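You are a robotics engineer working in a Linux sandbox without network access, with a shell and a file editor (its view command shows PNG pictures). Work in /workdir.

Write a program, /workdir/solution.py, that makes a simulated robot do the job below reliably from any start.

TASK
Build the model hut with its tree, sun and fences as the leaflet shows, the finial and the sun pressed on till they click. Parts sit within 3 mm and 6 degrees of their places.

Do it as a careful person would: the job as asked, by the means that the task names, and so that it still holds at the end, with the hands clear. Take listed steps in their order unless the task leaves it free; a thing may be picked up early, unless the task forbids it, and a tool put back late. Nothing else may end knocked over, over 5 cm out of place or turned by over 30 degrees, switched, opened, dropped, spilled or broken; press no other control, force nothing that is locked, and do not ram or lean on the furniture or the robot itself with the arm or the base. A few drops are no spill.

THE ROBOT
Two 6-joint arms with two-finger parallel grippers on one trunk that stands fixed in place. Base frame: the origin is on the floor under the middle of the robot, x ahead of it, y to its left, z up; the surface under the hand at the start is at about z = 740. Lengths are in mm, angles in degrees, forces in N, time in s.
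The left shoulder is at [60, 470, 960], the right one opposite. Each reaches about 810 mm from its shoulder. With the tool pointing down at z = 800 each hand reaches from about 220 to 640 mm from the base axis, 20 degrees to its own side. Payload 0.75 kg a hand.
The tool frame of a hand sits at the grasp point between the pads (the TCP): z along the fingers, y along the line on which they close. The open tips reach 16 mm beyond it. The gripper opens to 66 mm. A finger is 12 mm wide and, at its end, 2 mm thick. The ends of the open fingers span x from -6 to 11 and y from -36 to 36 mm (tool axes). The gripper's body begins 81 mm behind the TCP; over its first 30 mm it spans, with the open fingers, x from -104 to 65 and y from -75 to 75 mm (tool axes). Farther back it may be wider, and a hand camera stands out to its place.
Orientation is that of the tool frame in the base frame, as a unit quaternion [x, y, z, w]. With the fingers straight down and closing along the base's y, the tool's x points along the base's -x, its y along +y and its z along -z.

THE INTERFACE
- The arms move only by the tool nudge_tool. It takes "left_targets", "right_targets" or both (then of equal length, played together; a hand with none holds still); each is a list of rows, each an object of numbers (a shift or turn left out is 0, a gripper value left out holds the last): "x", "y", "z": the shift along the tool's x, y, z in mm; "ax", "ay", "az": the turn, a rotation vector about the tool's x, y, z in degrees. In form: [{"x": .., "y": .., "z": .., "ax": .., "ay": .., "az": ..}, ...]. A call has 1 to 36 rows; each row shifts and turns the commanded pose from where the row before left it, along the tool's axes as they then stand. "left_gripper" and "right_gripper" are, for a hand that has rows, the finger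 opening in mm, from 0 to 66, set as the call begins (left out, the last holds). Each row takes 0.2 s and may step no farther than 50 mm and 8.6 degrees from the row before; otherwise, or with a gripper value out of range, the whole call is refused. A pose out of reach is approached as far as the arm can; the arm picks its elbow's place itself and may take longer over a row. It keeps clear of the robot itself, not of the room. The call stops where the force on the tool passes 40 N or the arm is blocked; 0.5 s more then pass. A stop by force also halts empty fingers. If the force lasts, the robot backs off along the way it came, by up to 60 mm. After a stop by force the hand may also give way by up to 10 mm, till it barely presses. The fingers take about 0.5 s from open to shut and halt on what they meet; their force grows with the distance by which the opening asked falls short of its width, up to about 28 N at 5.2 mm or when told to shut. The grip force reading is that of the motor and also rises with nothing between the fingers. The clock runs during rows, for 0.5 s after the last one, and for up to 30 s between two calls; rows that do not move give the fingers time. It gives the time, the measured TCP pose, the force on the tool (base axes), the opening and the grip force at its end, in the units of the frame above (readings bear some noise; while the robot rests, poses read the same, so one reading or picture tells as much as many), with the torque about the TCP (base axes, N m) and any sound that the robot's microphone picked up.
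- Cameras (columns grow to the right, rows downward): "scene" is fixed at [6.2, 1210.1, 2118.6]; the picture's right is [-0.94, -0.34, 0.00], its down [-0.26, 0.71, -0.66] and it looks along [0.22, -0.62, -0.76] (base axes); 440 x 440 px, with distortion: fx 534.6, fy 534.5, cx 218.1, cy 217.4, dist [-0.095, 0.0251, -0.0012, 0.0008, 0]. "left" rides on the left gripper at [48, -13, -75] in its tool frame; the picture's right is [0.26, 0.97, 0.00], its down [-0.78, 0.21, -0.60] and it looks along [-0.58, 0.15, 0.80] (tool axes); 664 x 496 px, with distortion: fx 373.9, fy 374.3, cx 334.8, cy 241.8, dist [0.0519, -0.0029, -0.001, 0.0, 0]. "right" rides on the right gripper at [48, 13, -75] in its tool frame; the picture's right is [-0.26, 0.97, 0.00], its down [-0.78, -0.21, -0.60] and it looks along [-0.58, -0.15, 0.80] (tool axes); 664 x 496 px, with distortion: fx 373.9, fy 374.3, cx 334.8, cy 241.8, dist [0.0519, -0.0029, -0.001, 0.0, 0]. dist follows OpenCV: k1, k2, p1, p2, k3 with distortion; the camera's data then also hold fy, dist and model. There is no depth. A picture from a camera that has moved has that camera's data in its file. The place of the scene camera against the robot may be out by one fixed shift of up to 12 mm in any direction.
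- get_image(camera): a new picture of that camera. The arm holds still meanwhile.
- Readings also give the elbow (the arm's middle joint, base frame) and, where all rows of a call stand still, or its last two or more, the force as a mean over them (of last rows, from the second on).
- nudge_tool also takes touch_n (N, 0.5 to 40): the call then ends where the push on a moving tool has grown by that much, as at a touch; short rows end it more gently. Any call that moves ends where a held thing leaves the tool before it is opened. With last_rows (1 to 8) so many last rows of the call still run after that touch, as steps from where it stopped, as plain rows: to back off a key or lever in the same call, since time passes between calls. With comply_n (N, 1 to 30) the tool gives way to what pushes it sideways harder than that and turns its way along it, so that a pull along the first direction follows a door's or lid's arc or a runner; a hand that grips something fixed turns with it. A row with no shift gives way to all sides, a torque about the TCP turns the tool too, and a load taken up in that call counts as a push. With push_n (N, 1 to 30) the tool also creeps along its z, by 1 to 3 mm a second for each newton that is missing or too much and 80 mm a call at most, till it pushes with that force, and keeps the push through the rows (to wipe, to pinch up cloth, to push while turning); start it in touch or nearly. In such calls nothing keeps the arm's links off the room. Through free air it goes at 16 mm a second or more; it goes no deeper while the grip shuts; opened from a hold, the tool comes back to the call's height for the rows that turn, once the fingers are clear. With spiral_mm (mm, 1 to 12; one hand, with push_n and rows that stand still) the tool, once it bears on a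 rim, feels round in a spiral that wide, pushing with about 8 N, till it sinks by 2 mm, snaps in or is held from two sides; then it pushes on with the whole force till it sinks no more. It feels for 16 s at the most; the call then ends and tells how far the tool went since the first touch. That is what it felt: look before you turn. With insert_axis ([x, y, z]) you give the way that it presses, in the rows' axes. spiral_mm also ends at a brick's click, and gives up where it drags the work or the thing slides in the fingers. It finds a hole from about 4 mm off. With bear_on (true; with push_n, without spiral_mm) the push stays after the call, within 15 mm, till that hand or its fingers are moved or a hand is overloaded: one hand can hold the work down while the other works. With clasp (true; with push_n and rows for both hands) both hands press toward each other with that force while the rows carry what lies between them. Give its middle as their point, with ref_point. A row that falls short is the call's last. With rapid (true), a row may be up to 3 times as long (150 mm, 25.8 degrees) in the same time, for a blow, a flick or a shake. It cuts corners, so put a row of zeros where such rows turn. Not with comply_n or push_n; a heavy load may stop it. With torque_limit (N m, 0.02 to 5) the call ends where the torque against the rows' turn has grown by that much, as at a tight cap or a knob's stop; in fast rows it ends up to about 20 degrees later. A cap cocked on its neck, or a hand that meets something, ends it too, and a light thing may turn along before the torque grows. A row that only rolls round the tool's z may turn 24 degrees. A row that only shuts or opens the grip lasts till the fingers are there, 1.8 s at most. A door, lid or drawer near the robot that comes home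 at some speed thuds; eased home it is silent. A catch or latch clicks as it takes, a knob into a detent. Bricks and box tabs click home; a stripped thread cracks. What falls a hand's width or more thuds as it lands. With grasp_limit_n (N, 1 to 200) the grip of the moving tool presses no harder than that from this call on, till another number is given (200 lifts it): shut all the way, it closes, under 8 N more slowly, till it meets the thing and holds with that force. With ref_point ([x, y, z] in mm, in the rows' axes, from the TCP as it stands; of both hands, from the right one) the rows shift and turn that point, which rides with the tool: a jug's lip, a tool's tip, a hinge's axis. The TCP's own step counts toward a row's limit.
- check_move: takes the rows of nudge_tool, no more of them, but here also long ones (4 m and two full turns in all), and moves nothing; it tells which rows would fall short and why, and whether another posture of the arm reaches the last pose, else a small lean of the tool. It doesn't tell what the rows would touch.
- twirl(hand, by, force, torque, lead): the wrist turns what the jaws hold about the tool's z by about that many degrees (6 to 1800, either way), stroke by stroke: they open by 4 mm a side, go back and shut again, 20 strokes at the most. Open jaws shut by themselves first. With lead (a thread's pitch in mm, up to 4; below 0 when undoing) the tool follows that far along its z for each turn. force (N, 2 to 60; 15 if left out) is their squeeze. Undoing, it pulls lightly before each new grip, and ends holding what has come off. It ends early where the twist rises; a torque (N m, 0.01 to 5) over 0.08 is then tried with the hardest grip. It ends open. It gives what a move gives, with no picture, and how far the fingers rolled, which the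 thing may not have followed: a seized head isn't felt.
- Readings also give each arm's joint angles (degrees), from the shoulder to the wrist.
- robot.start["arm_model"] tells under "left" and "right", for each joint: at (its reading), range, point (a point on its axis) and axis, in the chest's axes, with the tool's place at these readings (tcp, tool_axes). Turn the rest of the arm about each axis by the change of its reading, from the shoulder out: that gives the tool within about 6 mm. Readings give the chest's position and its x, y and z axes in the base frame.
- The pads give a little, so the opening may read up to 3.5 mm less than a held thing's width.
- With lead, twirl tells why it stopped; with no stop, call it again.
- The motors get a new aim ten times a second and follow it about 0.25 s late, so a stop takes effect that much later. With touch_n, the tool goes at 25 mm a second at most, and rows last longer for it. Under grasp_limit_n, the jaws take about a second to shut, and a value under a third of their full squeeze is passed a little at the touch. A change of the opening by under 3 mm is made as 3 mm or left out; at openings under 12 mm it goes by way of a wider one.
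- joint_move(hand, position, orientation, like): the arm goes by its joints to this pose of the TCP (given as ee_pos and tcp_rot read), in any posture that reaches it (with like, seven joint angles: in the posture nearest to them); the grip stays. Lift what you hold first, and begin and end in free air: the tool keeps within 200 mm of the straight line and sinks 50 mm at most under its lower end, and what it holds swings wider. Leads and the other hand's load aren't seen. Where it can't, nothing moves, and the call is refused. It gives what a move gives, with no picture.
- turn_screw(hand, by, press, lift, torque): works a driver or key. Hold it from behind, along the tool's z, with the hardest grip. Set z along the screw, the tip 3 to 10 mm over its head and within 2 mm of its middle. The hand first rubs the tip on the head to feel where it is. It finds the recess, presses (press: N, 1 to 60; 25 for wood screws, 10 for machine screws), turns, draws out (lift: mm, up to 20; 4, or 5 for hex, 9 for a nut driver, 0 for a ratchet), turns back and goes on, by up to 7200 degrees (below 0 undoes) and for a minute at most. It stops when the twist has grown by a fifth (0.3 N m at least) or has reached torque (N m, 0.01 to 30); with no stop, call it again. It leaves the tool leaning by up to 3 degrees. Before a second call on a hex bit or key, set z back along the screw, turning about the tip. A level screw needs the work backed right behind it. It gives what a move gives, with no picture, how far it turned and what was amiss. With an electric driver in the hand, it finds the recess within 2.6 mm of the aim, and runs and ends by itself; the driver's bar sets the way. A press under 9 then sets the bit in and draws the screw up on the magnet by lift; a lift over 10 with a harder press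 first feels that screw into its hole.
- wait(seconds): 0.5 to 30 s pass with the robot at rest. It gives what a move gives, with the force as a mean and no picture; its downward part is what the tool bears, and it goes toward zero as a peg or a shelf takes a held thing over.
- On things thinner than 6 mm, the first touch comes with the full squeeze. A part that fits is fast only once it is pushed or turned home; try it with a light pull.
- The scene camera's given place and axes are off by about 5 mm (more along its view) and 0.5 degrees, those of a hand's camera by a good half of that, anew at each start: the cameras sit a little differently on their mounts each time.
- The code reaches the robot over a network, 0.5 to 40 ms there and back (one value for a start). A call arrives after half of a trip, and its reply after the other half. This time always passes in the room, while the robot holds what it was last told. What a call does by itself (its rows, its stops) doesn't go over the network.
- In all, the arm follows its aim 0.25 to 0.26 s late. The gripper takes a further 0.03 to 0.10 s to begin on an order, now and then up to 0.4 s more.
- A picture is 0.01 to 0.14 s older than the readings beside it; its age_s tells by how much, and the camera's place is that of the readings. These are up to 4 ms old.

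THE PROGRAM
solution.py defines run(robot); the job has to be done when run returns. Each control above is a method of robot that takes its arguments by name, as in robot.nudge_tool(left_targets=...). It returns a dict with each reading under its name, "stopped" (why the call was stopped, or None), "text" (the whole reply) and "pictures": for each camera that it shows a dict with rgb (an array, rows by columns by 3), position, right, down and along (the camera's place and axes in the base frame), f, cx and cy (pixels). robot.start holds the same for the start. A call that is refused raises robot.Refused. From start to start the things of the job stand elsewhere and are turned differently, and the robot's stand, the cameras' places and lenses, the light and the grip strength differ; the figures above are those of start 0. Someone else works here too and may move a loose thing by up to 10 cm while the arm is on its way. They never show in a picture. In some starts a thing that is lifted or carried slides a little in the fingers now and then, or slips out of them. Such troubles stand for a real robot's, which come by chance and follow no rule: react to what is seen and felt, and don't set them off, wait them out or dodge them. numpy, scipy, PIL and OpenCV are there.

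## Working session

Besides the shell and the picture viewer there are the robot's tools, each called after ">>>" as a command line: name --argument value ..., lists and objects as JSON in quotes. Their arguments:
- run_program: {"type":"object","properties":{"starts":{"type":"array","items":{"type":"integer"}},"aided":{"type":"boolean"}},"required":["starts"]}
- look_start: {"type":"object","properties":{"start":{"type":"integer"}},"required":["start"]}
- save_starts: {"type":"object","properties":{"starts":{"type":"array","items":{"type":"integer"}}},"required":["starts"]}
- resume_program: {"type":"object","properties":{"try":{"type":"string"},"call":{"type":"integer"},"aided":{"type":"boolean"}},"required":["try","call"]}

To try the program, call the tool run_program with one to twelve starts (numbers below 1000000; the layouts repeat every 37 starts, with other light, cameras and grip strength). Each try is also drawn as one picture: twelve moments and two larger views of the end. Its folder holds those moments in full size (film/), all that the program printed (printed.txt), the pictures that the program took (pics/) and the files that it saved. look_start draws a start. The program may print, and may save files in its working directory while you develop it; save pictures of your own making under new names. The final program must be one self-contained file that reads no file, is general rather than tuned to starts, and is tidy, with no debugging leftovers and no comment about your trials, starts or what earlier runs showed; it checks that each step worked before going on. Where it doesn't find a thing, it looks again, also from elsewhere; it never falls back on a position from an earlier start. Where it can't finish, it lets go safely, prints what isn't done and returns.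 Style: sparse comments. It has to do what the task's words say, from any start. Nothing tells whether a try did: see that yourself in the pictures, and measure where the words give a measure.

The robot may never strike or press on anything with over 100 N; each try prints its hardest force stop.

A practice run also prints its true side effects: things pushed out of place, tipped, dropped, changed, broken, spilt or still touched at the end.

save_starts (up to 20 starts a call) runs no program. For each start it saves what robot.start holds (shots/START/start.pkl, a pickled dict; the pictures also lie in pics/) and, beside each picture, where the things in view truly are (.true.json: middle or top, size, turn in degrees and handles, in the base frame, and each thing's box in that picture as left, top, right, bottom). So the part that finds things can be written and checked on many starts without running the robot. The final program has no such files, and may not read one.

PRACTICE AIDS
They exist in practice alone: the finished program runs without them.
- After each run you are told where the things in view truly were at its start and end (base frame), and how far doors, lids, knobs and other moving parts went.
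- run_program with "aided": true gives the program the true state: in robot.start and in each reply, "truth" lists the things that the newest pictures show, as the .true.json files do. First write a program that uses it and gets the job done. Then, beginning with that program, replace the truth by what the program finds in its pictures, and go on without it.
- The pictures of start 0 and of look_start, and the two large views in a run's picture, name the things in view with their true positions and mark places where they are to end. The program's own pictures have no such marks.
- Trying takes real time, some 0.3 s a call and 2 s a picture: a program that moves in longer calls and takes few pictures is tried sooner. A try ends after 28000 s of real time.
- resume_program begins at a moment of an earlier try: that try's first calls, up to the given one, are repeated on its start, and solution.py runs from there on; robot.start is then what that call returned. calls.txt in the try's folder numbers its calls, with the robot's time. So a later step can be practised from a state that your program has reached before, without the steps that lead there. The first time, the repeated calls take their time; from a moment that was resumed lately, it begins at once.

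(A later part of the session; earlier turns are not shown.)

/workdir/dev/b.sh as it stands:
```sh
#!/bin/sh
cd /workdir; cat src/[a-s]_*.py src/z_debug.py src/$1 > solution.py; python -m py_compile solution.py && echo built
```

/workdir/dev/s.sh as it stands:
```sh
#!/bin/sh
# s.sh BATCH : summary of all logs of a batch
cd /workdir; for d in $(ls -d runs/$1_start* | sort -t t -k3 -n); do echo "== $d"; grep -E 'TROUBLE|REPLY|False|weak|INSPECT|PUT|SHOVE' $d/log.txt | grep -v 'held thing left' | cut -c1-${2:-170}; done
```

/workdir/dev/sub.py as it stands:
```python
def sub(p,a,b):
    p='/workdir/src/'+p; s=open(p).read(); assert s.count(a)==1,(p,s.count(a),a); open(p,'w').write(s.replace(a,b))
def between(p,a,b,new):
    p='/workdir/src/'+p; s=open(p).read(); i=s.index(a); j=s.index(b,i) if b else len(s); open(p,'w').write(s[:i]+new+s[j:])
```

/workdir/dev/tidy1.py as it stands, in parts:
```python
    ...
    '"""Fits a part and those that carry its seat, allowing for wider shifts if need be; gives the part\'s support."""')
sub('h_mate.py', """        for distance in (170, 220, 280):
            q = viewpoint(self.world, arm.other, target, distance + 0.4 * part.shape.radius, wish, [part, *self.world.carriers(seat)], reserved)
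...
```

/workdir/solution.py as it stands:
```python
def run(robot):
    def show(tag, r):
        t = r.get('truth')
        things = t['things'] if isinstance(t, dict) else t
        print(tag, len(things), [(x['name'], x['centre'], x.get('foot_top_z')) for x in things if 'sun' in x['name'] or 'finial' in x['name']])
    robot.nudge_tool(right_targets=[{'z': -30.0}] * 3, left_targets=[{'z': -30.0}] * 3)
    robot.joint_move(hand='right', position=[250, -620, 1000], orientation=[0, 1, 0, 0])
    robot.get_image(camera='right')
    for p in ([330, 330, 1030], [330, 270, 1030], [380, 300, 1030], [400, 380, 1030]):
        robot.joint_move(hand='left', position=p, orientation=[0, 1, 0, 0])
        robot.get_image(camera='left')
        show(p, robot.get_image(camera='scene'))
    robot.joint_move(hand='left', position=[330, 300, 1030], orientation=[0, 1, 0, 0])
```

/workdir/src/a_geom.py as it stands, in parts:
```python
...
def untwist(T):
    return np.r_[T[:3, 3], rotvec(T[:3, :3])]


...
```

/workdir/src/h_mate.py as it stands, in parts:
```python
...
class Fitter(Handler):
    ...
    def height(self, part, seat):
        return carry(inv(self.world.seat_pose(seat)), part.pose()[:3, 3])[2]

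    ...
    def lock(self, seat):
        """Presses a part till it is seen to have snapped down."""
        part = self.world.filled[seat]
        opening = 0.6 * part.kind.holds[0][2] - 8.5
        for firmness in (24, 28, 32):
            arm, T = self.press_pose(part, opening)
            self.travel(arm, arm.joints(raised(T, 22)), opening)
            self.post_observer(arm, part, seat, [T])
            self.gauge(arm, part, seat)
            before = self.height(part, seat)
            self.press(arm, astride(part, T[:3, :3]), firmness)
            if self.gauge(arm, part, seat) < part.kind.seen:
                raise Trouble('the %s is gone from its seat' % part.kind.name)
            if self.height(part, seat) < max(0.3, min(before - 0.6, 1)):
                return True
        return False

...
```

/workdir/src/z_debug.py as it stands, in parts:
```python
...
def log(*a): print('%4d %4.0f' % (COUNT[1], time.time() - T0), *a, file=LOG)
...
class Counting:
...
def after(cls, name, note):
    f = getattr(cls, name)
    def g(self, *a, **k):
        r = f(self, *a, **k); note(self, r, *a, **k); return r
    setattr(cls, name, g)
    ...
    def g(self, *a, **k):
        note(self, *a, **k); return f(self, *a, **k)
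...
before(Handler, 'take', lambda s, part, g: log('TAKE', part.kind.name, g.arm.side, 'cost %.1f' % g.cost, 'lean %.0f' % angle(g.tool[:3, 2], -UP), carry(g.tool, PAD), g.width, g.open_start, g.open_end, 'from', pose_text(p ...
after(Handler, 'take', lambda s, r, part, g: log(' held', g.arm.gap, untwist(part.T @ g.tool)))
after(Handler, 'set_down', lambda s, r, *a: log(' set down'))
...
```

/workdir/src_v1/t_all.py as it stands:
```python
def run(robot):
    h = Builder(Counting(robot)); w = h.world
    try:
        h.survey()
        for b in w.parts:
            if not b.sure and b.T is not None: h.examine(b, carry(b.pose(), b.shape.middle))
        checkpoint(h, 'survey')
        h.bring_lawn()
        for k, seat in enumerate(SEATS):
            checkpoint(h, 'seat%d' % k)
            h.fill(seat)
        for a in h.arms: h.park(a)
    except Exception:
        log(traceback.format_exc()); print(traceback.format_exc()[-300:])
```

>>> resume_program --try "031_start113" --call 785 --aided true

```text
start 113: the program ran to its end; ended at 1416 s after 16 calls; force stops 0; side effects: none; picture: runs/034_start113/film.png
truly, at the start (base frame, mm): model lawn middle [458.0, 32.0, 753.0], turned 35.0 degrees; grooved corner post middle [349.0, 445.0, 789.0], turned -89.0 degrees; grooved corner post middle [350.0, 389.0, 789.0], turned -89.0 degrees; grooved corner post middle [351.0, 333.0, 789.0], turned -89.0 degrees; grooved corner post middle [352.0, 277.0, 789.0], turned -89.0 degrees; door wall middle [488.0, 418.0, 783.0], turned -89.0 degrees; window wall middle [490.0, 308.0, 783.0], turned -89.0 degrees; plain wall middle [563.0, 419.0, 783.0], turned -89.0 degrees; plain wall middle [565.0, 309.0, 783.0], turned -89.0 degrees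; picket fence middle [416.0, 417.0, 770.0], turned -89.0 degrees; picket fence middle [418.0, 307.0, 770.0], turned -89.0 degrees; large roof tier middle [535.0, -274.0, 772.0], turned -92.0 degrees; medium roof tier middle [381.0, -261.0, 776.0], turned -92.0 degrees; small roof tier middle [345.0, -415.0, 775.0], turned 15.0 degrees; tree trunk middle [449.0, -417.0, 801.0], turned -92.0 degrees; large tree crown middle [507.0, -407.0, 769.0], turned -92.0 degrees
truly, at the end (base frame, mm): model lawn middle [388.0, 37.0, 753.0], turned 78.0 degrees; picket fence middle [416.0, 417.0, 770.0], turned -89.0 degrees; picket fence middle [418.0, 307.0, 770.0], turned -89.0 degrees; medium roof tier middle [366.0, 19.0, 875.0], turned 33.0 degrees; small roof tier middle [366.0, 19.0, 897.0], turned -12.0 degrees; tree trunk middle [371.0, 151.0, 809.0], turned -30.0 degrees; large tree crown middle [371.0, 151.0, 839.0], turned 108.0 degrees; sun pole middle [292.0, -73.0, 829.0], turned -140.0 degrees; roof finial middle [366.0, 19.0, 912.0], turned 4.0 degrees; wooden sun middle [291.0, -73.0, 909.0], turned -134.0 degrees; hut wall board middle [459.0, 362.0, 749.0], turned -89.0 degrees; hut roof board middle [459.0, -318.0, 749.0], turned -92.0 degrees
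[330, 330, 1030] 14 [('sun pole', [292.0, -73.0, 829.0], [752.0, 906.0]), ('roof finial', [366.0, 19.0, 912.0], [899.0, 925.0]), ('wooden sun', [291.0, -73.0, 909.0], [894.0, 924.0])]
[330, 270, 1030] 14 [('sun pole', [292.0, -73.0, 829.0], [752.0, 906.0]), ('wooden sun', [291.0, -73.0, 909.0], [894.0, 924.0])]
[380, 300, 1030] 14 [('sun pole', [292.0, -73.0, 829.0], [752.0, 906.0]), ('roof finial', [366.0, 19.0, 912.0], [899.0, 925.0]), ('wooden sun', [291.0, -73.0, 909.0], [894.0, 924.0])]
[400, 380, 1030] 16 [('sun pole', [292.0, -73.0, 829.0], [752.0, 906.0]), ('roof finial', [366.0, 19.0, 912.0], [899.0, 925.0]), ('wooden sun', [291.0, -73.0, 909.0], [894.0, 924.0])]
```

>>> resume_program --try "031_start113" --call 734 --aided true

```text
start 113: the program ran to its end; ended at 1347 s after 16 calls; force stops 0; side effects: none; picture: runs/035_start113/film.png
truly, at the start (base frame, mm): model lawn middle [458.0, 32.0, 753.0], turned 35.0 degrees; grooved corner post middle [349.0, 445.0, 789.0], turned -89.0 degrees; grooved corner post middle [350.0, 389.0, 789.0], turned -89.0 degrees; grooved corner post middle [351.0, 333.0, 789.0], turned -89.0 degrees; grooved corner post middle [352.0, 277.0, 789.0], turned -89.0 degrees; door wall middle [488.0, 418.0, 783.0], turned -89.0 degrees; window wall middle [490.0, 308.0, 783.0], turned -89.0 degrees; plain wall middle [563.0, 419.0, 783.0], turned -89.0 degrees; plain wall middle [565.0, 309.0, 783.0], turned -89.0 degrees; picket fence middle [416.0, 417.0, 770.0], turned -89.0 degrees; picket fence middle [418.0, 307.0, 770.0], turned -89.0 degrees; large roof tier middle [535.0, -274.0, 772.0], turned -92.0 degrees; medium roof tier middle [381.0, -261.0, 776.0], turned -92.0 degrees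; small roof tier middle [345.0, -415.0, 775.0], turned 15.0 degrees; tree trunk middle [449.0, -417.0, 801.0], turned -92.0 degrees; large tree crown middle [507.0, -407.0, 769.0], turned -92.0 degrees
truly, at the end (base frame, mm): model lawn middle [388.0, 37.0, 753.0], turned 78.0 degrees; picket fence middle [416.0, 417.0, 770.0], turned -89.0 degrees; picket fence middle [418.0, 307.0, 770.0], turned -89.0 degrees; medium roof tier middle [366.0, 19.0, 875.0], turned 33.0 degrees; small roof tier middle [366.0, 19.0, 897.0], turned -12.0 degrees; tree trunk middle [371.0, 151.0, 809.0], turned -30.0 degrees; large tree crown middle [371.0, 151.0, 839.0], turned 108.0 degrees; sun pole middle [295.0, -72.0, 829.0], turned -139.0 degrees; roof finial middle [366.0, 19.0, 912.0], turned 4.0 degrees; wooden sun middle [299.0, -72.0, 910.0], turned -133.0 degrees; hut wall board middle [459.0, 362.0, 749.0], turned -89.0 degrees; hut roof board middle [459.0, -318.0, 749.0], turned -92.0 degrees
[330, 330, 1030] 14 [('sun pole', [295.0, -72.0, 829.0], [752.0, 906.0]), ('roof finial', [366.0, 19.0, 912.0], [899.0, 925.0]), ('wooden sun', [299.0, -72.0, 910.0], [894.0, 926.0])]
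[330, 270, 1030] 14 [('sun pole', [295.0, -72.0, 829.0], [752.0, 906.0]), ('wooden sun', [299.0, -72.0, 910.0], [894.0, 926.0])]
[380, 300, 1030] 14 [('sun pole', [295.0, -72.0, 829.0], [752.0, 906.0]), ('roof finial', [366.0, 19.0, 912.0], [899.0, 925.0]), ('wooden sun', [299.0, -72.0, 910.0], [894.0, 926.0])]
[400, 380, 1030] 16 [('sun pole', [295.0, -72.0, 829.0], [752.0, 906.0]), ('roof finial', [366.0, 19.0, 912.0], [899.0, 925.0]), ('wooden sun', [299.0, -72.0, 910.0], [894.0, 926.0])]
```

```bash
cd /workdir; awk '$1>=720 && $1<=748 {printf "%s:%s%s ", $1, int($2), ($4=="get_image"?"P":"")}' runs/031_start113/calls.txt; echo; for r in runs/029_start* runs/030_start*; do echo -n "$r "; grep -A100 'CHECKPOINT lock16' $r/log.txt | grep 'GAUGE sun\|PRESS' | awk '/GAUGE/{gsub(/[\[\]]/," "); printf "%s ", $8} /PRESS/{printf "P "}'; echo -n " | "; grep -A100 'CHECKPOINT lock11' $r/log.txt | grep 'GAUGE fin\|PRESS' | awk '/GAUGE/{gsub(/[\[\]]/," "); printf "%s ", $8} /PRESS/{printf "P "}'; echo; done
```

```text
720:1310P 721:1313 722:1314 723:1315 724:1315P 725:1315P 726:1317 727:1319 728:1319P 729:1319P 730:1324 731:1328 732:1336 733:1336P 734:1336P 735:1338 736:1339 737:1340 738:1341 739:1343 740:1344 741:1345 742:1347 743:1348 744:1349 745:1350 746:1352 747:1352P 748:1352P 
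runs/029_start10 1.15 P -0.19  | 1.18 P 0. 
runs/029_start16 1.96 P 0.61  | 1.37 P 0.23 
runs/029_start18 1.32 P 0.03  | 1.55 P 0.4 
runs/029_start19 1.55 P 0.32  | 1.47 P 0.34 
runs/029_start20 1.13 P 1.4 1.33 P 0.28  | 1.43 P 0.25 
runs/029_start21 1.44 P 0.51  | 1.43 P 0.3 
runs/030_start22 1. P -0.05  | 1.46 P 0.24 
runs/030_start23 1.45 P 0.17  | 1.54 P 0.28 
runs/030_start24 0.96 P 0.04  | 1.36 P 0.17 
runs/030_start25 1.31 P -0.11  | 1.49 P 0.43 
runs/030_start26 1.49 P 0.21  | 1.52 P 0.44 
runs/030_start27 1.96 P 0.9  | 1.43 P 0.27 
runs/030_start28 0.99 P -0.09  | 1. P -0.07 
runs/030_start30 1.82 P 0.83  | 1.59 P 0.11 
```

```bash
cd /workdir; for r in runs/0*; do f=$r/printed.txt; [ -f $f ] && grep -h 'Looking again\|Not done' $f | sed "s|^|$(basename $r) |" | cut -c1-150; done | awk -F_ '$1>=20'; dev/b.sh t_all.py
```

```text
020_start0 Looking again: the small crown is not where it was.
020_start0 Looking again: the sun does not go in.
020_start0 Looking again: no free way.
020_start0 Looking again: no free way.
020_start0 Looking again: no free way.
020_start0 Looking again: no free way.
020_start0 Looking again: no free way.
020_start0 Not done: a sun is not in place; a fence is not in place; a fence is not in place.
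021_start0 Looking again: the sun is not to be seen.
022_start1 Looking again: no free way.
022_start1 Looking again: no free way.
022_start1 Looking again: no free way.
022_start1 Looking again: no free way.
022_start1 Looking again: no free way.
022_start1 Looking again: no free way.
022_start1 Not done: a door wall is not in place; a window wall is not in place; a large roof is not in place; a medium roof is not in place; a small 
022_start13 Looking again: the fingers missed the sockets.
022_start13 Looking again: the finial is not to be seen.
022_start13 Looking again: the finial is not to be seen.
022_start13 Looking again: the finial is not to be seen.
022_start13 Looking again: the finial is not to be seen.
022_start13 Looking again: the finial is not to be seen.
022_start13 Looking again: the finial is not to be seen.
022_start13 Not done: a finial is not in place; a pole is not in place; a trunk is not in place; a large crown is not in place; a small crown is not i
022_start14 Looking again: the finial is not to be seen.
022_start14 Looking again: the finial is not to be seen.
022_start14 Looking again: the finial is not to be seen.
022_start14 Looking again: the finial is not to be seen.
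022_start14 Looking again: the finial is not to be seen.
022_start14 Looking again: the finial is not to be seen.
022_start14 Not done: a finial is not in place; a pole is not in place; a trunk is not in place; a large crown is not in place; a small crown is not i
022_start2 Looking again: out of reach.
022_start2 Looking again: no free way.
022_start2 Looking again: the finial is not to be seen.
022_start2 Looking again: the finial is not to be seen.
022_start2 Looking again: the finial is not to be seen.
022_start2 Looking again: the finial is not to be seen.
022_start2 Looking again: the finial is not to be seen.
022_start2 Looking again: the finial is not to be seen.
022_start2 Not done: a finial is not in place; a pole is not in place; a trunk is not in place; a large crown is not in place; a small crown is not in
023_start13 Looking again: the arm was stopped.
023_start13 Looking again: out of reach.
023_start13 Looking again: the grip missed the pole.
023_start13 Looking again: the pole is not to be seen.
023_start13 Looking again: the pole is not to be seen.
023_start13 Looking again: the pole is not to be seen.
023_start13 Not done: the finial was not seen to click; a pole is not in place; a trunk is not in place; a large crown is not in place; a small crown 
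023_start3 Looking again: the arm was stopped.
023_start3 Looking again: the arm was stopped.
023_start3 Looking again: integer modulo by zero.
023_start4 Looking again: the fingers missed the sockets.
023_start4 Looking again: the arm was stopped.
023_start6 Looking again: the arm was stopped.
026_start10 Looking again: the fingers missed the sockets.
026_start10 Looking again: the fingers missed the sockets.
026_start10 Looking again: the fingers missed the sockets.
026_start10 Looking again: the fingers missed the sockets.
026_start10 Looking again: the fingers missed the sockets.
026_start10 Looking again: the plain wall does not go in.
026_start10 Looking again: the arm was stopped.
026_start10 Looking again: the arm was stopped.
026_start10 Looking again: the arm was stopped.
026_start10 Looking again: no way to take the plain wall.
026_start10 Looking again: the plain wall does not sit right.
026_start10 Not done: a post sits askew; a plain wall is not in place; a plain wall is not in place; a door wall is not in place; a window wall is not
026_start12 Looking again: the fingers missed the sockets.
026_start12 Looking again: the fingers missed the sockets.
026_start12 Looking again: the fingers missed the sockets.
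026_start12 Not done: a post sits askew.
026_start16 Looking again: the large crown is not where it was.
026_start16 Not done: a sun sits askew.
026_start18 Looking again: no room for the hand.
026_start18 Looking again: the finial is not where it was.
026_start18 Looking again: the finial is not to be seen.
026_start18 Looking again: no room for the hand.
026_start18 Not done: a pole sits askew; a sun sits askew.
026_start7 Looking again: the medium roof slipped out of the fingers.
026_start7 Looking again: the medium roof slipped out of the fingers.
026_start7 Looking again: the medium roof slipped out of the fingers.
026_start7 Looking again: the sun does not go in.
026_start7 Looking again: the sun does not go in.
026_start7 Not done: a large roof sits askew.
029_start16 Looking again: the lawn is not where it was.
029_start18 Looking again: the large roof does not sit right.
029_start18 Looking again: the large roof does not sit right.
029_start18 Not done: a medium roof sits askew; a finial sits askew.
029_start20 Looking again: no room for the hand.
029_start21 Looking again: the medium roof slipped out of the fingers.
029_start21 Looking again: the large crown slipped out of the fingers.
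029_start21 Looking again: no free way for the left arm.
029_start21 Looking again: no free way for the left arm.
030_start24 Looking again: the large crown is not where it was.
030_start30 Looking again: the small crown is not where it was.
031_start112 Looking again: the small roof slipped out of the fingers.
031_start113 Not done: the sun was not seen to click.
031_start115 Looking again: the large crown is not where it was.
031_start116 Looking again: no room for the hand.
031_start69 Looking again: the medium roof slipped out of the fingers.
031_start69 Looking again: the medium roof is not where it was.
031_start72 Looking again: the large crown is not where it was.
built
```

>>> run_program --starts '[113,116]'

```text
start 113: the program ran to its end; ended at 1604 s after 894 calls; force stops 0; side effects: none; picture: runs/036_start113/film.png
truly, at the start (base frame, mm): model lawn middle [458.0, 32.0, 753.0], turned 35.0 degrees; grooved corner post middle [349.0, 445.0, 789.0], turned -89.0 degrees; grooved corner post middle [350.0, 389.0, 789.0], turned -89.0 degrees; grooved corner post middle [351.0, 333.0, 789.0], turned -89.0 degrees; grooved corner post middle [352.0, 277.0, 789.0], turned -89.0 degrees; door wall middle [488.0, 418.0, 783.0], turned -89.0 degrees; window wall middle [490.0, 308.0, 783.0], turned -89.0 degrees; plain wall middle [563.0, 419.0, 783.0], turned -89.0 degrees; plain wall middle [565.0, 309.0, 783.0], turned -89.0 degrees; picket fence middle [416.0, 417.0, 770.0], turned -89.0 degrees; picket fence middle [418.0, 307.0, 770.0], turned -89.0 degrees; large roof tier middle [535.0, -274.0, 772.0], turned -92.0 degrees; medium roof tier middle [381.0, -261.0, 776.0], turned -92.0 degrees; small roof tier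 middle [345.0, -415.0, 775.0], turned 15.0 degrees; tree trunk middle [449.0, -417.0, 801.0], turned -92.0 degrees; large tree crown middle [507.0, -407.0, 769.0], turned -92.0 degrees
truly, at the end (base frame, mm): model lawn middle [396.0, 36.0, 753.0], turned 76.0 degrees; grooved corner post middle [424.0, 50.0, 795.0], turned 166.0 degrees; grooved corner post middle [404.0, -32.0, 795.0], turned 76.0 degrees; grooved corner post middle [342.0, 71.0, 795.0], turned -104.0 degrees; grooved corner post middle [322.0, -11.0, 795.0], turned -14.0 degrees; door wall middle [414.0, 9.0, 801.0], turned -104.0 degrees; window wall middle [383.0, 60.0, 801.0], turned 165.0 degrees; plain wall middle [363.0, -21.0, 801.0], turned -14.0 degrees; plain wall middle [332.0, 30.0, 801.0], turned 77.0 degrees; picket fence middle [455.0, -59.0, 778.0], turned -104.0 degrees; picket fence middle [482.0, 50.0, 778.0], turned -104.0 degrees; large roof tier middle [374.0, 19.0, 850.0], turned -44.0 degrees; medium roof tier middle [373.0, 19.0, 875.0], turned -89.0 degrees; small roof tier middle [374.0, 20.0, 897.0], turned -18.0 degrees; tree trunk middle [383.0, 151.0, 809.0], turned 6.0 degrees; large tree crown middle [384.0, 151.0, 839.0], turned -147.0 degrees
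Looking again: the lawn did not follow the hand.
Looking again: the arm was stopped.
The model is built.

start 116: the program ran to its end; ended at 1598 s after 855 calls; force stops 0; side effects: none; picture: runs/036_start116/film.png
truly, at the start (base frame, mm): model lawn middle [538.0, 78.0, 753.0], turned -91.0 degrees; grooved corner post middle [396.0, 510.0, 789.0], turned -94.0 degrees; grooved corner post middle [392.0, 454.0, 789.0], turned -94.0 degrees; grooved corner post middle [389.0, 398.0, 789.0], turned -94.0 degrees; grooved corner post middle [385.0, 342.0, 789.0], turned -94.0 degrees; door wall middle [532.0, 471.0, 783.0], turned -94.0 degrees; window wall middle [524.0, 362.0, 783.0], turned -94.0 degrees; plain wall middle [607.0, 466.0, 783.0], turned -94.0 degrees; plain wall middle [599.0, 356.0, 783.0], turned -94.0 degrees; picket fence middle [460.0, 476.0, 770.0], turned -94.0 degrees; picket fence middle [452.0, 367.0, 770.0], turned -94.0 degrees; large roof tier middle [582.0, -180.0, 772.0], turned -88.0 degrees; medium roof tier middle [428.0, -177.0, 776.0], turned -88.0 degrees; small roof tier middle [393.0, -336.0, 775.0], turned 89.0 degrees; tree trunk middle [505.0, -329.0, 801.0], turned -88.0 degrees; large tree crown middle [562.0, -315.0, 769.0], turned -88.0 degrees
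truly, at the end (base frame, mm): model lawn middle [409.0, 57.0, 753.0], turned -91.0 degrees; grooved corner post middle [384.0, 37.0, 795.0], turned -1.0 degrees; grooved corner post middle [385.0, 122.0, 795.0], turned -91.0 degrees; grooved corner post middle [469.0, 121.0, 795.0], turned 179.0 degrees; door wall middle [385.0, 79.0, 801.0], turned -90.0 degrees; plain wall middle [428.0, 121.0, 801.0], turned -1.0 degrees; picket fence middle [330.0, 136.0, 778.0], turned 89.0 degrees; picket fence middle [328.0, 24.0, 778.0], turned -91.0 degrees; large roof tier middle [428.0, 78.0, 851.0], turned -80.0 degrees; medium roof tier middle [428.0, 79.0, 876.0], turned -125.0 degrees; small roof tier middle [427.0, 79.0, 898.0], turned -124.0 degrees; large tree crown middle [447.0, -52.0, 839.0], turned -61.0 degrees; small tree crown middle [448.0, -52.0, 863.0], turned -130.0 degrees; sun pole middle [482.0, 184.0, 829.0], turned -120.0 degrees; roof finial middle [427.0, 79.0, 912.0], turned 43.0 degrees; wooden sun middle [482.0, 184.0, 909.0], turned 162.0 degrees
The model is built.
```

```bash
cd /workdir; cp final_031.py solution.py; dev/s.sh 036 200; head -120 runs/036_start113/log.txt | grep -v '   pic' | cut -c1-200; grep -A100 'CHECKPOINT lock16' runs/036_start113/log.txt | grep 'GAUGE sun\|PRESS\|LOCK'
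```

```text
== runs/036_start113
  61  101 TROUBLE the lawn did not follow the hand | slide_lawn < bring_lawn pic 23
 462  647  SHOVE left [-2.51  1.03  0.52]
 502  718 REPLY None ["right hand out of reach, approached as far as the arm can: row 29 (row 29: the arm would meet the robot's body; short by 3.0 mm and 6.0 degrees)", "right joints allow a turn abo
 503  718 TROUBLE the arm was stopped | checked < reaches < post_observer < lock pic 135
 657  973  weak hold 0.52 pic 172
 792 1214  ENTER fen False [-1.  1.] [ 2.5 12. ] [-3.76 -0.17  8.92  0.18  1.71 -0.34]
 893 1374 INSPECT pos:0.19 pos:0.16 pos:0.11 pos:0.06 pw:0.19 pw:0.18 dw:0.28 ww:0.29 lr:0.48 mr:0.45 sr:0.36 fin:0.50 pol:0.32 tru:0.20 lc:0.21 sc:0.21 sun:0.50 fen:0.15 fen:0.31
== runs/036_start116
 118  184  ENTER pos False [1. 1.] [7 7] [-2.25  1.91 12.26 -0.5  -0.07 -0.39]
 286  408  ENTER dw False [1. 1.] [3.5 0. ] [ 1.67  2.11 70.19  0.35 -0.5   0.77]
 432  604  SHOVE left [ 0.52  3.78 -0.86]
 449  626  SHOVE left [0.4  1.88 0.24]
 800 1232  ENTER fen False [ 1. -1.] [ 2.5 12. ] [ 3.44  3.62 10.13 -0.11 -0.24 -0.31]
 827 1278  SHOVE left [-2.38  2.64  0.7 ]
 854 1327 INSPECT pos:0.12 pos:0.17 pos:0.11 pos:0.11 pw:0.28 pw:0.22 dw:0.28 ww:0.31 lr:0.63 mr:0.72 sr:0.44 fin:0.41 pol:0.27 tru:0.15 lc:0.27 sc:0.29 sun:0.43 fen:0.10 fen:0.11
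   0    0 SURVEY 1 pic 1
  30   48 EXAMINE small roof True [ 356. -400.  769.] [ 340.1 -413.8  758.2] yaw 0 tilt 0.1 pic 14
  36   62 EXAMINE small crown True [ 596. -400.  766.] [ 593.6 -395.2  758.3] yaw 0 tilt 0.1 pic 17
  43   79 EXAMINE sun True [516. 268. 767.] [521.1 267.8 757.7] yaw 1 tilt 0.0 pic 20
  43   81 SLIDE [454.3  33.7 766. ] yaw 36 tilt 0.0 to [394.3  43.7 766. ] yaw 81 tilt 0.0
  48   89     lower True [-0.77 -0.07  0.42] [-5.5, 8.3, 2.2]
  49   91     lower True [-1.27 -2.35 -0.67] [-8.4, 8.9, 2.9]
  50   92     lower True [-1.21 -2.77  0.52] [-7.9, 8.3, 2.1]
  53   94     lead [-0.28 -0.22  0.22 -0.69 -0.09 -1.83] err [ 0.54  0.98 -1.77] F None [11.6, -10.0, -6.9] 64.1
  54   95     lead [-0.26 -0.36  0.26 -0.93 -0.12 -2.48] err [-1.71 -0.25 -1.31] F None [10.7, -11.7, -5.7] 64.3
  55   96     lead [-0.14 -0.37  0.11 -0.99  0.03 -2.98] err [-5.34 -1.71 -1.19] F None [-3.0, 6.8, -3.8] 64.3
  56   97     lead [ 0.18 -0.37 -0.03 -0.85  0.04 -2.01] err [-2.66 -0.28 -0.22] F None [-2.7, 4.4, -1.7] 64.3
  61  101 TROUBLE the lawn did not follow the hand | slide_lawn < bring_lawn pic 23
  61  101    CHECKPOINT trouble1 call 61
  61  101 SURVEY 2 pic 24
  84  137    CHECKPOINT seat0 call 84
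  84  137 TAKE post left cost 1.8 lean 0 [ 0.  0. 50.] 20 36 36 from [347.9 279.  748. ] yaw 1 tilt 0.0 to [318.  -9. 754.] pic 35
  94  153  held 19.2 [-1.14  0.3  -0.9   1.05  0.54  0.42]
  98  163  sight 0.99 hold [ -2.02  -0.61 -55.99] rel [ 0.43 -1.36 32.84 -7.2   6.07 -0.37] seat [0. 0. 0.] pic 38
  99  164     at [ 1.41 -1.13 15.59 -6.76  6.42  0.07] err [ 3.06  0.52 -3.84] F [-1.4, 0.4, 2.4]
 100  165     at [-0.64 -1.76 16.7  -6.97  6.72  0.07] err [ 1.01 -0.11 -2.73] F [1.3, -0.8, -4.8]
 101  166     at [-1.85 -1.05 16.51 -7.1   7.12  0.13] err [-0.2   0.6   0.07] F [5.8, -10.5, -3.1]
 102  166     at [-1.37 -2.54 17.2  -7.02  7.21  0.05] err [ 0.28 -0.88  0.77] F [-5.4, 9.5, 0.1]
 103  167     at [-2.04 -2.49 17.02 -7.26  7.1  -0.03] err [-0.39 -0.84  0.59] F [-2.9, 6.2, 1.4]
 104  168     at [-1.84 -2.48 16.5  -7.05  6.63 -0.02] err [-0.19 -0.83  0.07] F [-4.7, 11.0, 1.2]
 105  168     at [-0.97 -0.49 14.88 -6.75  7.   -0.04] err [ 0.68  1.16 -1.55] F [5.3, -10.7, -3.3]
 106  172     at [ 0.08  0.64  5.41 -0.16  0.13 -0.13] err [-1.22 -0.66  0.41] F [-7.0, 12.8, 0.5]
 107  173     at [-0.11  0.6   0.34  0.18  0.01 -0.13] err [-0.11  0.6  -0.07] F [-0.9, 0.6, 4.9]
 107  173  ENTER pos True [1. 1.] [7 7] [-0.11  0.6   0.34  0.18  0.01 -0.13]
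 111  177 GAUGE post 0.95 [-0.04 -0.06 -0.02  0.1  -0.01  0.13] misfit 0.05 pic 40
 111  177    CHECKPOINT seat1 call 111
 111  177 TAKE post left cost 1.3 lean 0 [ 0.  0. 50.] 20 36 36 from [346.6 334.7 748. ] yaw 1 tilt 0.0 to [339.  72. 754.] pic 41
 122  189  held 19.0 [ 0.65  0.11  3.53  0.06  0.56 -0.15]
 126  197  sight 0.91 hold [ -3.77   0.06 -60.32] rel [ 2.42 -1.41 34.11 -6.39 -7.23  0.08] seat [0. 0. 0.] pic 44
 127  198     at [ 1.35  1.94 17.02 -6.3  -6.97  0.02] err [-0.3   3.59 -2.41] F [1.4, -1.3, 3.3]
 128  199     at [ 3.52 -2.06 20.24 -7.09 -7.18  0.  ] err [ 1.87 -0.41  0.81] F [-0.8, 0.9, -4.0]
 129  199     at [-0.68 -0.55 15.23 -6.8  -6.68  0.13] err [-2.33  1.1  -1.2 ] F [2.4, -0.7, 3.7]
 130  200     at [ 0.62 -2.14 15.53 -6.89 -6.91 -0.46] err [-1.03 -0.49 -0.9 ] F [-3.4, 5.4, 1.8]
 131  201     at [ 3.23 -1.4  16.55 -7.11 -7.06  0.22] err [1.57 0.25 0.12] F [2.6, -1.9, -3.5]
 132  201     at [ 1.56 -1.62 16.53 -6.89 -6.92  0.  ] err [-0.09  0.03  0.1 ] F [4.4, -7.6, -3.8]
 133  205     at [-0.72  0.51  5.88 -0.33 -0.52  0.09] err [ 0.58 -0.79  0.88] F [-4.5, 7.2, 0.5]
 134  206     at [-0.87  0.57  0.83 -0.14 -0.15  0.09] err [-0.87  0.57 -0.05] F [-2.9, 3.6, 3.0]
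 134  206  ENTER pos True [-1.  1.] [7 7] [-0.87  0.57  0.83 -0.14 -0.15  0.09]
 138  210 GAUGE post 0.96 [-0.07  0.23 -0.02 -0.17  0.03  0.59] misfit 0.12 pic 46
 138  210    CHECKPOINT seat2 call 138
 138  210 TAKE post left cost 1.7 lean 20 [ 0.  0. 50.] 20 36 36 from [345.6 391.2 748. ] yaw 1 tilt 0.0 to [401. -29. 754.] pic 47
 148  222  held 19.0 [-0.49  0.26 -1.61  1.3  -0.97  0.12]
 152  232  sight 0.90 hold [-18.91  -0.72 -53.84] rel [-1.92 -3.89 28.42 -8.95  6.94  0.43] seat [0. 0. 0.] pic 50
 153  233     at [-1.   -3.7  17.73 -7.54  6.76 -0.16] err [ 0.65 -2.05 -1.71] F [7.6, -11.7, -2.3]
 154  234     at [-1.13 -2.27 16.35 -7.13  6.87 -0.08] err [ 0.52 -0.62 -3.08] F [8.6, -13.2, -2.1]
 759 1161 GAUGE sun 0.96 [ 0.12 -0.01  1.76  0.69  0.97 -0.  ] misfit 2.47 pic 197
 759 1161  PRESS right lean 0 24
 770 1178 GAUGE sun 0.99 [ 1.09  0.33  0.69 -1.18 -0.87 -0.  ] misfit 0.54 pic 199
 770 1178 LOCK True
```

```bash
cd /workdir; for r in 029_start21 026_start7; do echo == $r; grep -v '   pic' runs/$r/log.txt | grep -B4 -A1 'slipped' | cut -c1-260; done; grep -h 'TAKE.*roof' runs/03[06]_start*/log.txt | cut -c10-110 | sort | awk '{print $2,$3,$4,$6,$8,$13,$14,$15,$16}' | column -c 200 | head -30
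```

```text
== 029_start21
 330  574    CHECKPOINT seat9 call 330
 330  576 TAKE medium roof right cost 3.4 lean 30 [ 0.  0. 35.] 23 39 39 from [ 383.1 -122.8  758. ] yaw -1 tilt 0.0 to [389.  75. 857.] pic 80
 339  593  held 23.1 [-0.01 -0.13  0.21 -0.08  0.43 -0.08]
 340  595 REPLY stopped in row 5 (right hand): the held thing left the tool; the commanded pose is now the measured one ["right joints allow a turn about the tool's z of: [290.0, -50.0]", 'stopped in row 5 (right hand): the held thing left the tool; the comman
 340  595 TROUBLE the medium roof slipped out of the fingers | checked < reaches < travel < mate < fill pic 81
 340  595    CHECKPOINT trouble1 call 340
--
 609 1348     lower True [1.67 0.77 2.37] [2.2, 2.8, 9.9]
 612 1355  set down
 612 1356 TAKE large crown left cost 2.0 lean 20 [ 0.  0. 14.] 55 66 66 from [300.9   0.5 766.7] yaw 75 tilt 0.0 to [517. 109. 828.] pic 148
 621 1385 REPLY stopped in row 9 (left hand): the held thing left the tool; the commanded pose is now the measured one ["left joints allow a turn about the tool's z of: [280.0, -60.0]", 'stopped in row 9 (left hand): the held thing left the tool; the commanded
 621 1385 TROUBLE the large crown slipped out of the fingers | checked < take < fill pic 148
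 621 1385    CHECKPOINT trouble2 call 621
== 026_start7
 382  714 GAUGE large roof 0.83 [ 1.49  0.02  0.45  0.18  0.25 -0.  ] misfit 0.57 pic 87
 382  714    CHECKPOINT seat9 call 382
 382  715 TAKE medium roof right cost 2.4 lean 10 [ 0.  0. 35.] 23 39 39 from [ 379.4 -238.5  758. ] yaw 1 tilt 0.0 to [387.  31. 857.] pic 88
 391  730 REPLY stopped in row 9 (right hand): the held thing left the tool; the commanded pose is now the measured one ["right joints allow a turn about the tool's z of: [130.0, -220.0]", 'stopped in row 9 (right hand): the held thing left the tool; the comma
 391  730 TROUBLE the medium roof slipped out of the fingers | checked < take < fill pic 88
 391  730    CHECKPOINT trouble1 call 391
--
 421  791 EXAMINE medium roof True [ 388. -224.  771.] [ 379.7 -235.3  757.8] yaw -0 tilt 0.2 pic 102
 421  791    CHECKPOINT seat9 call 421
 421  791 TAKE medium roof right cost 2.5 lean 10 [ 0.  0. 35.] 23 39 39 from [ 379.7 -235.3  757.8] yaw -0 tilt 0.2 to [387.  31. 857.] pic 103
 429  803 REPLY stopped in row 9 (right hand): the held thing left the tool; the commanded pose is now the measured one ["right joints allow a turn about the tool's z of: [130.0, -220.0]", 'stopped in row 9 (right hand): the held thing left the tool; the comma
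 429  803 TROUBLE the medium roof slipped out of the fingers | checked < take < fill pic 103
 429  803    CHECKPOINT trouble2 call 429
--
 457  865 EXAMINE medium roof True [ 400. -232.  771.] [ 379.3 -231.8  757.9] yaw 0 tilt 0.1 pic 116
 457  865    CHECKPOINT seat9 call 457
 457  868 TAKE medium roof right cost 2.6 lean 10 [ 0.  0. 35.] 23 39 39 from [ 379.3 -231.8  757.9] yaw 0 tilt 0.1 to [387.  31. 857.] pic 117
 464  880 REPLY stopped in row 9 (right hand): the held thing left the tool; the commanded pose is now the measured one ["right joints allow a turn about the tool's z of: [140.0, -200.0]", 'stopped in row 9 (right hand): the held thing left the tool; the comma
 464  880 TROUBLE the medium roof slipped out of the fingers | checked < take < fill pic 117
 464  880    CHECKPOINT trouble3 call 464bash: column: command not found
```

```bash
cd /workdir/dev; cat > e2.py <<'EOF'
from sub import *
sub('h_mate.py', """            if self.height(part, seat) < max(0.3, min(before - 0.6, 1)):
                return True
""", """            after = self.height(part, seat)
            if after < max(0.3, min(before - 0.6, 1)) or after < 1.6 and 0.8 < before - after < 1.6:
                return True
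""")
sub('z_debug.py', "after(Handler, 'take',", """after(Handler, 'close_on', lambda s, hold, part, g: log(' closed', g.arm.gap, g.arm.reply[g.arm.side + '_grasp_force'], untwist(hold @ g.tool)))
after(Handler, 'take',""")
EOF
PYTHONPATH=. python e2.py; cd ..; dev/b.sh t_all.py
```

```text
built
```

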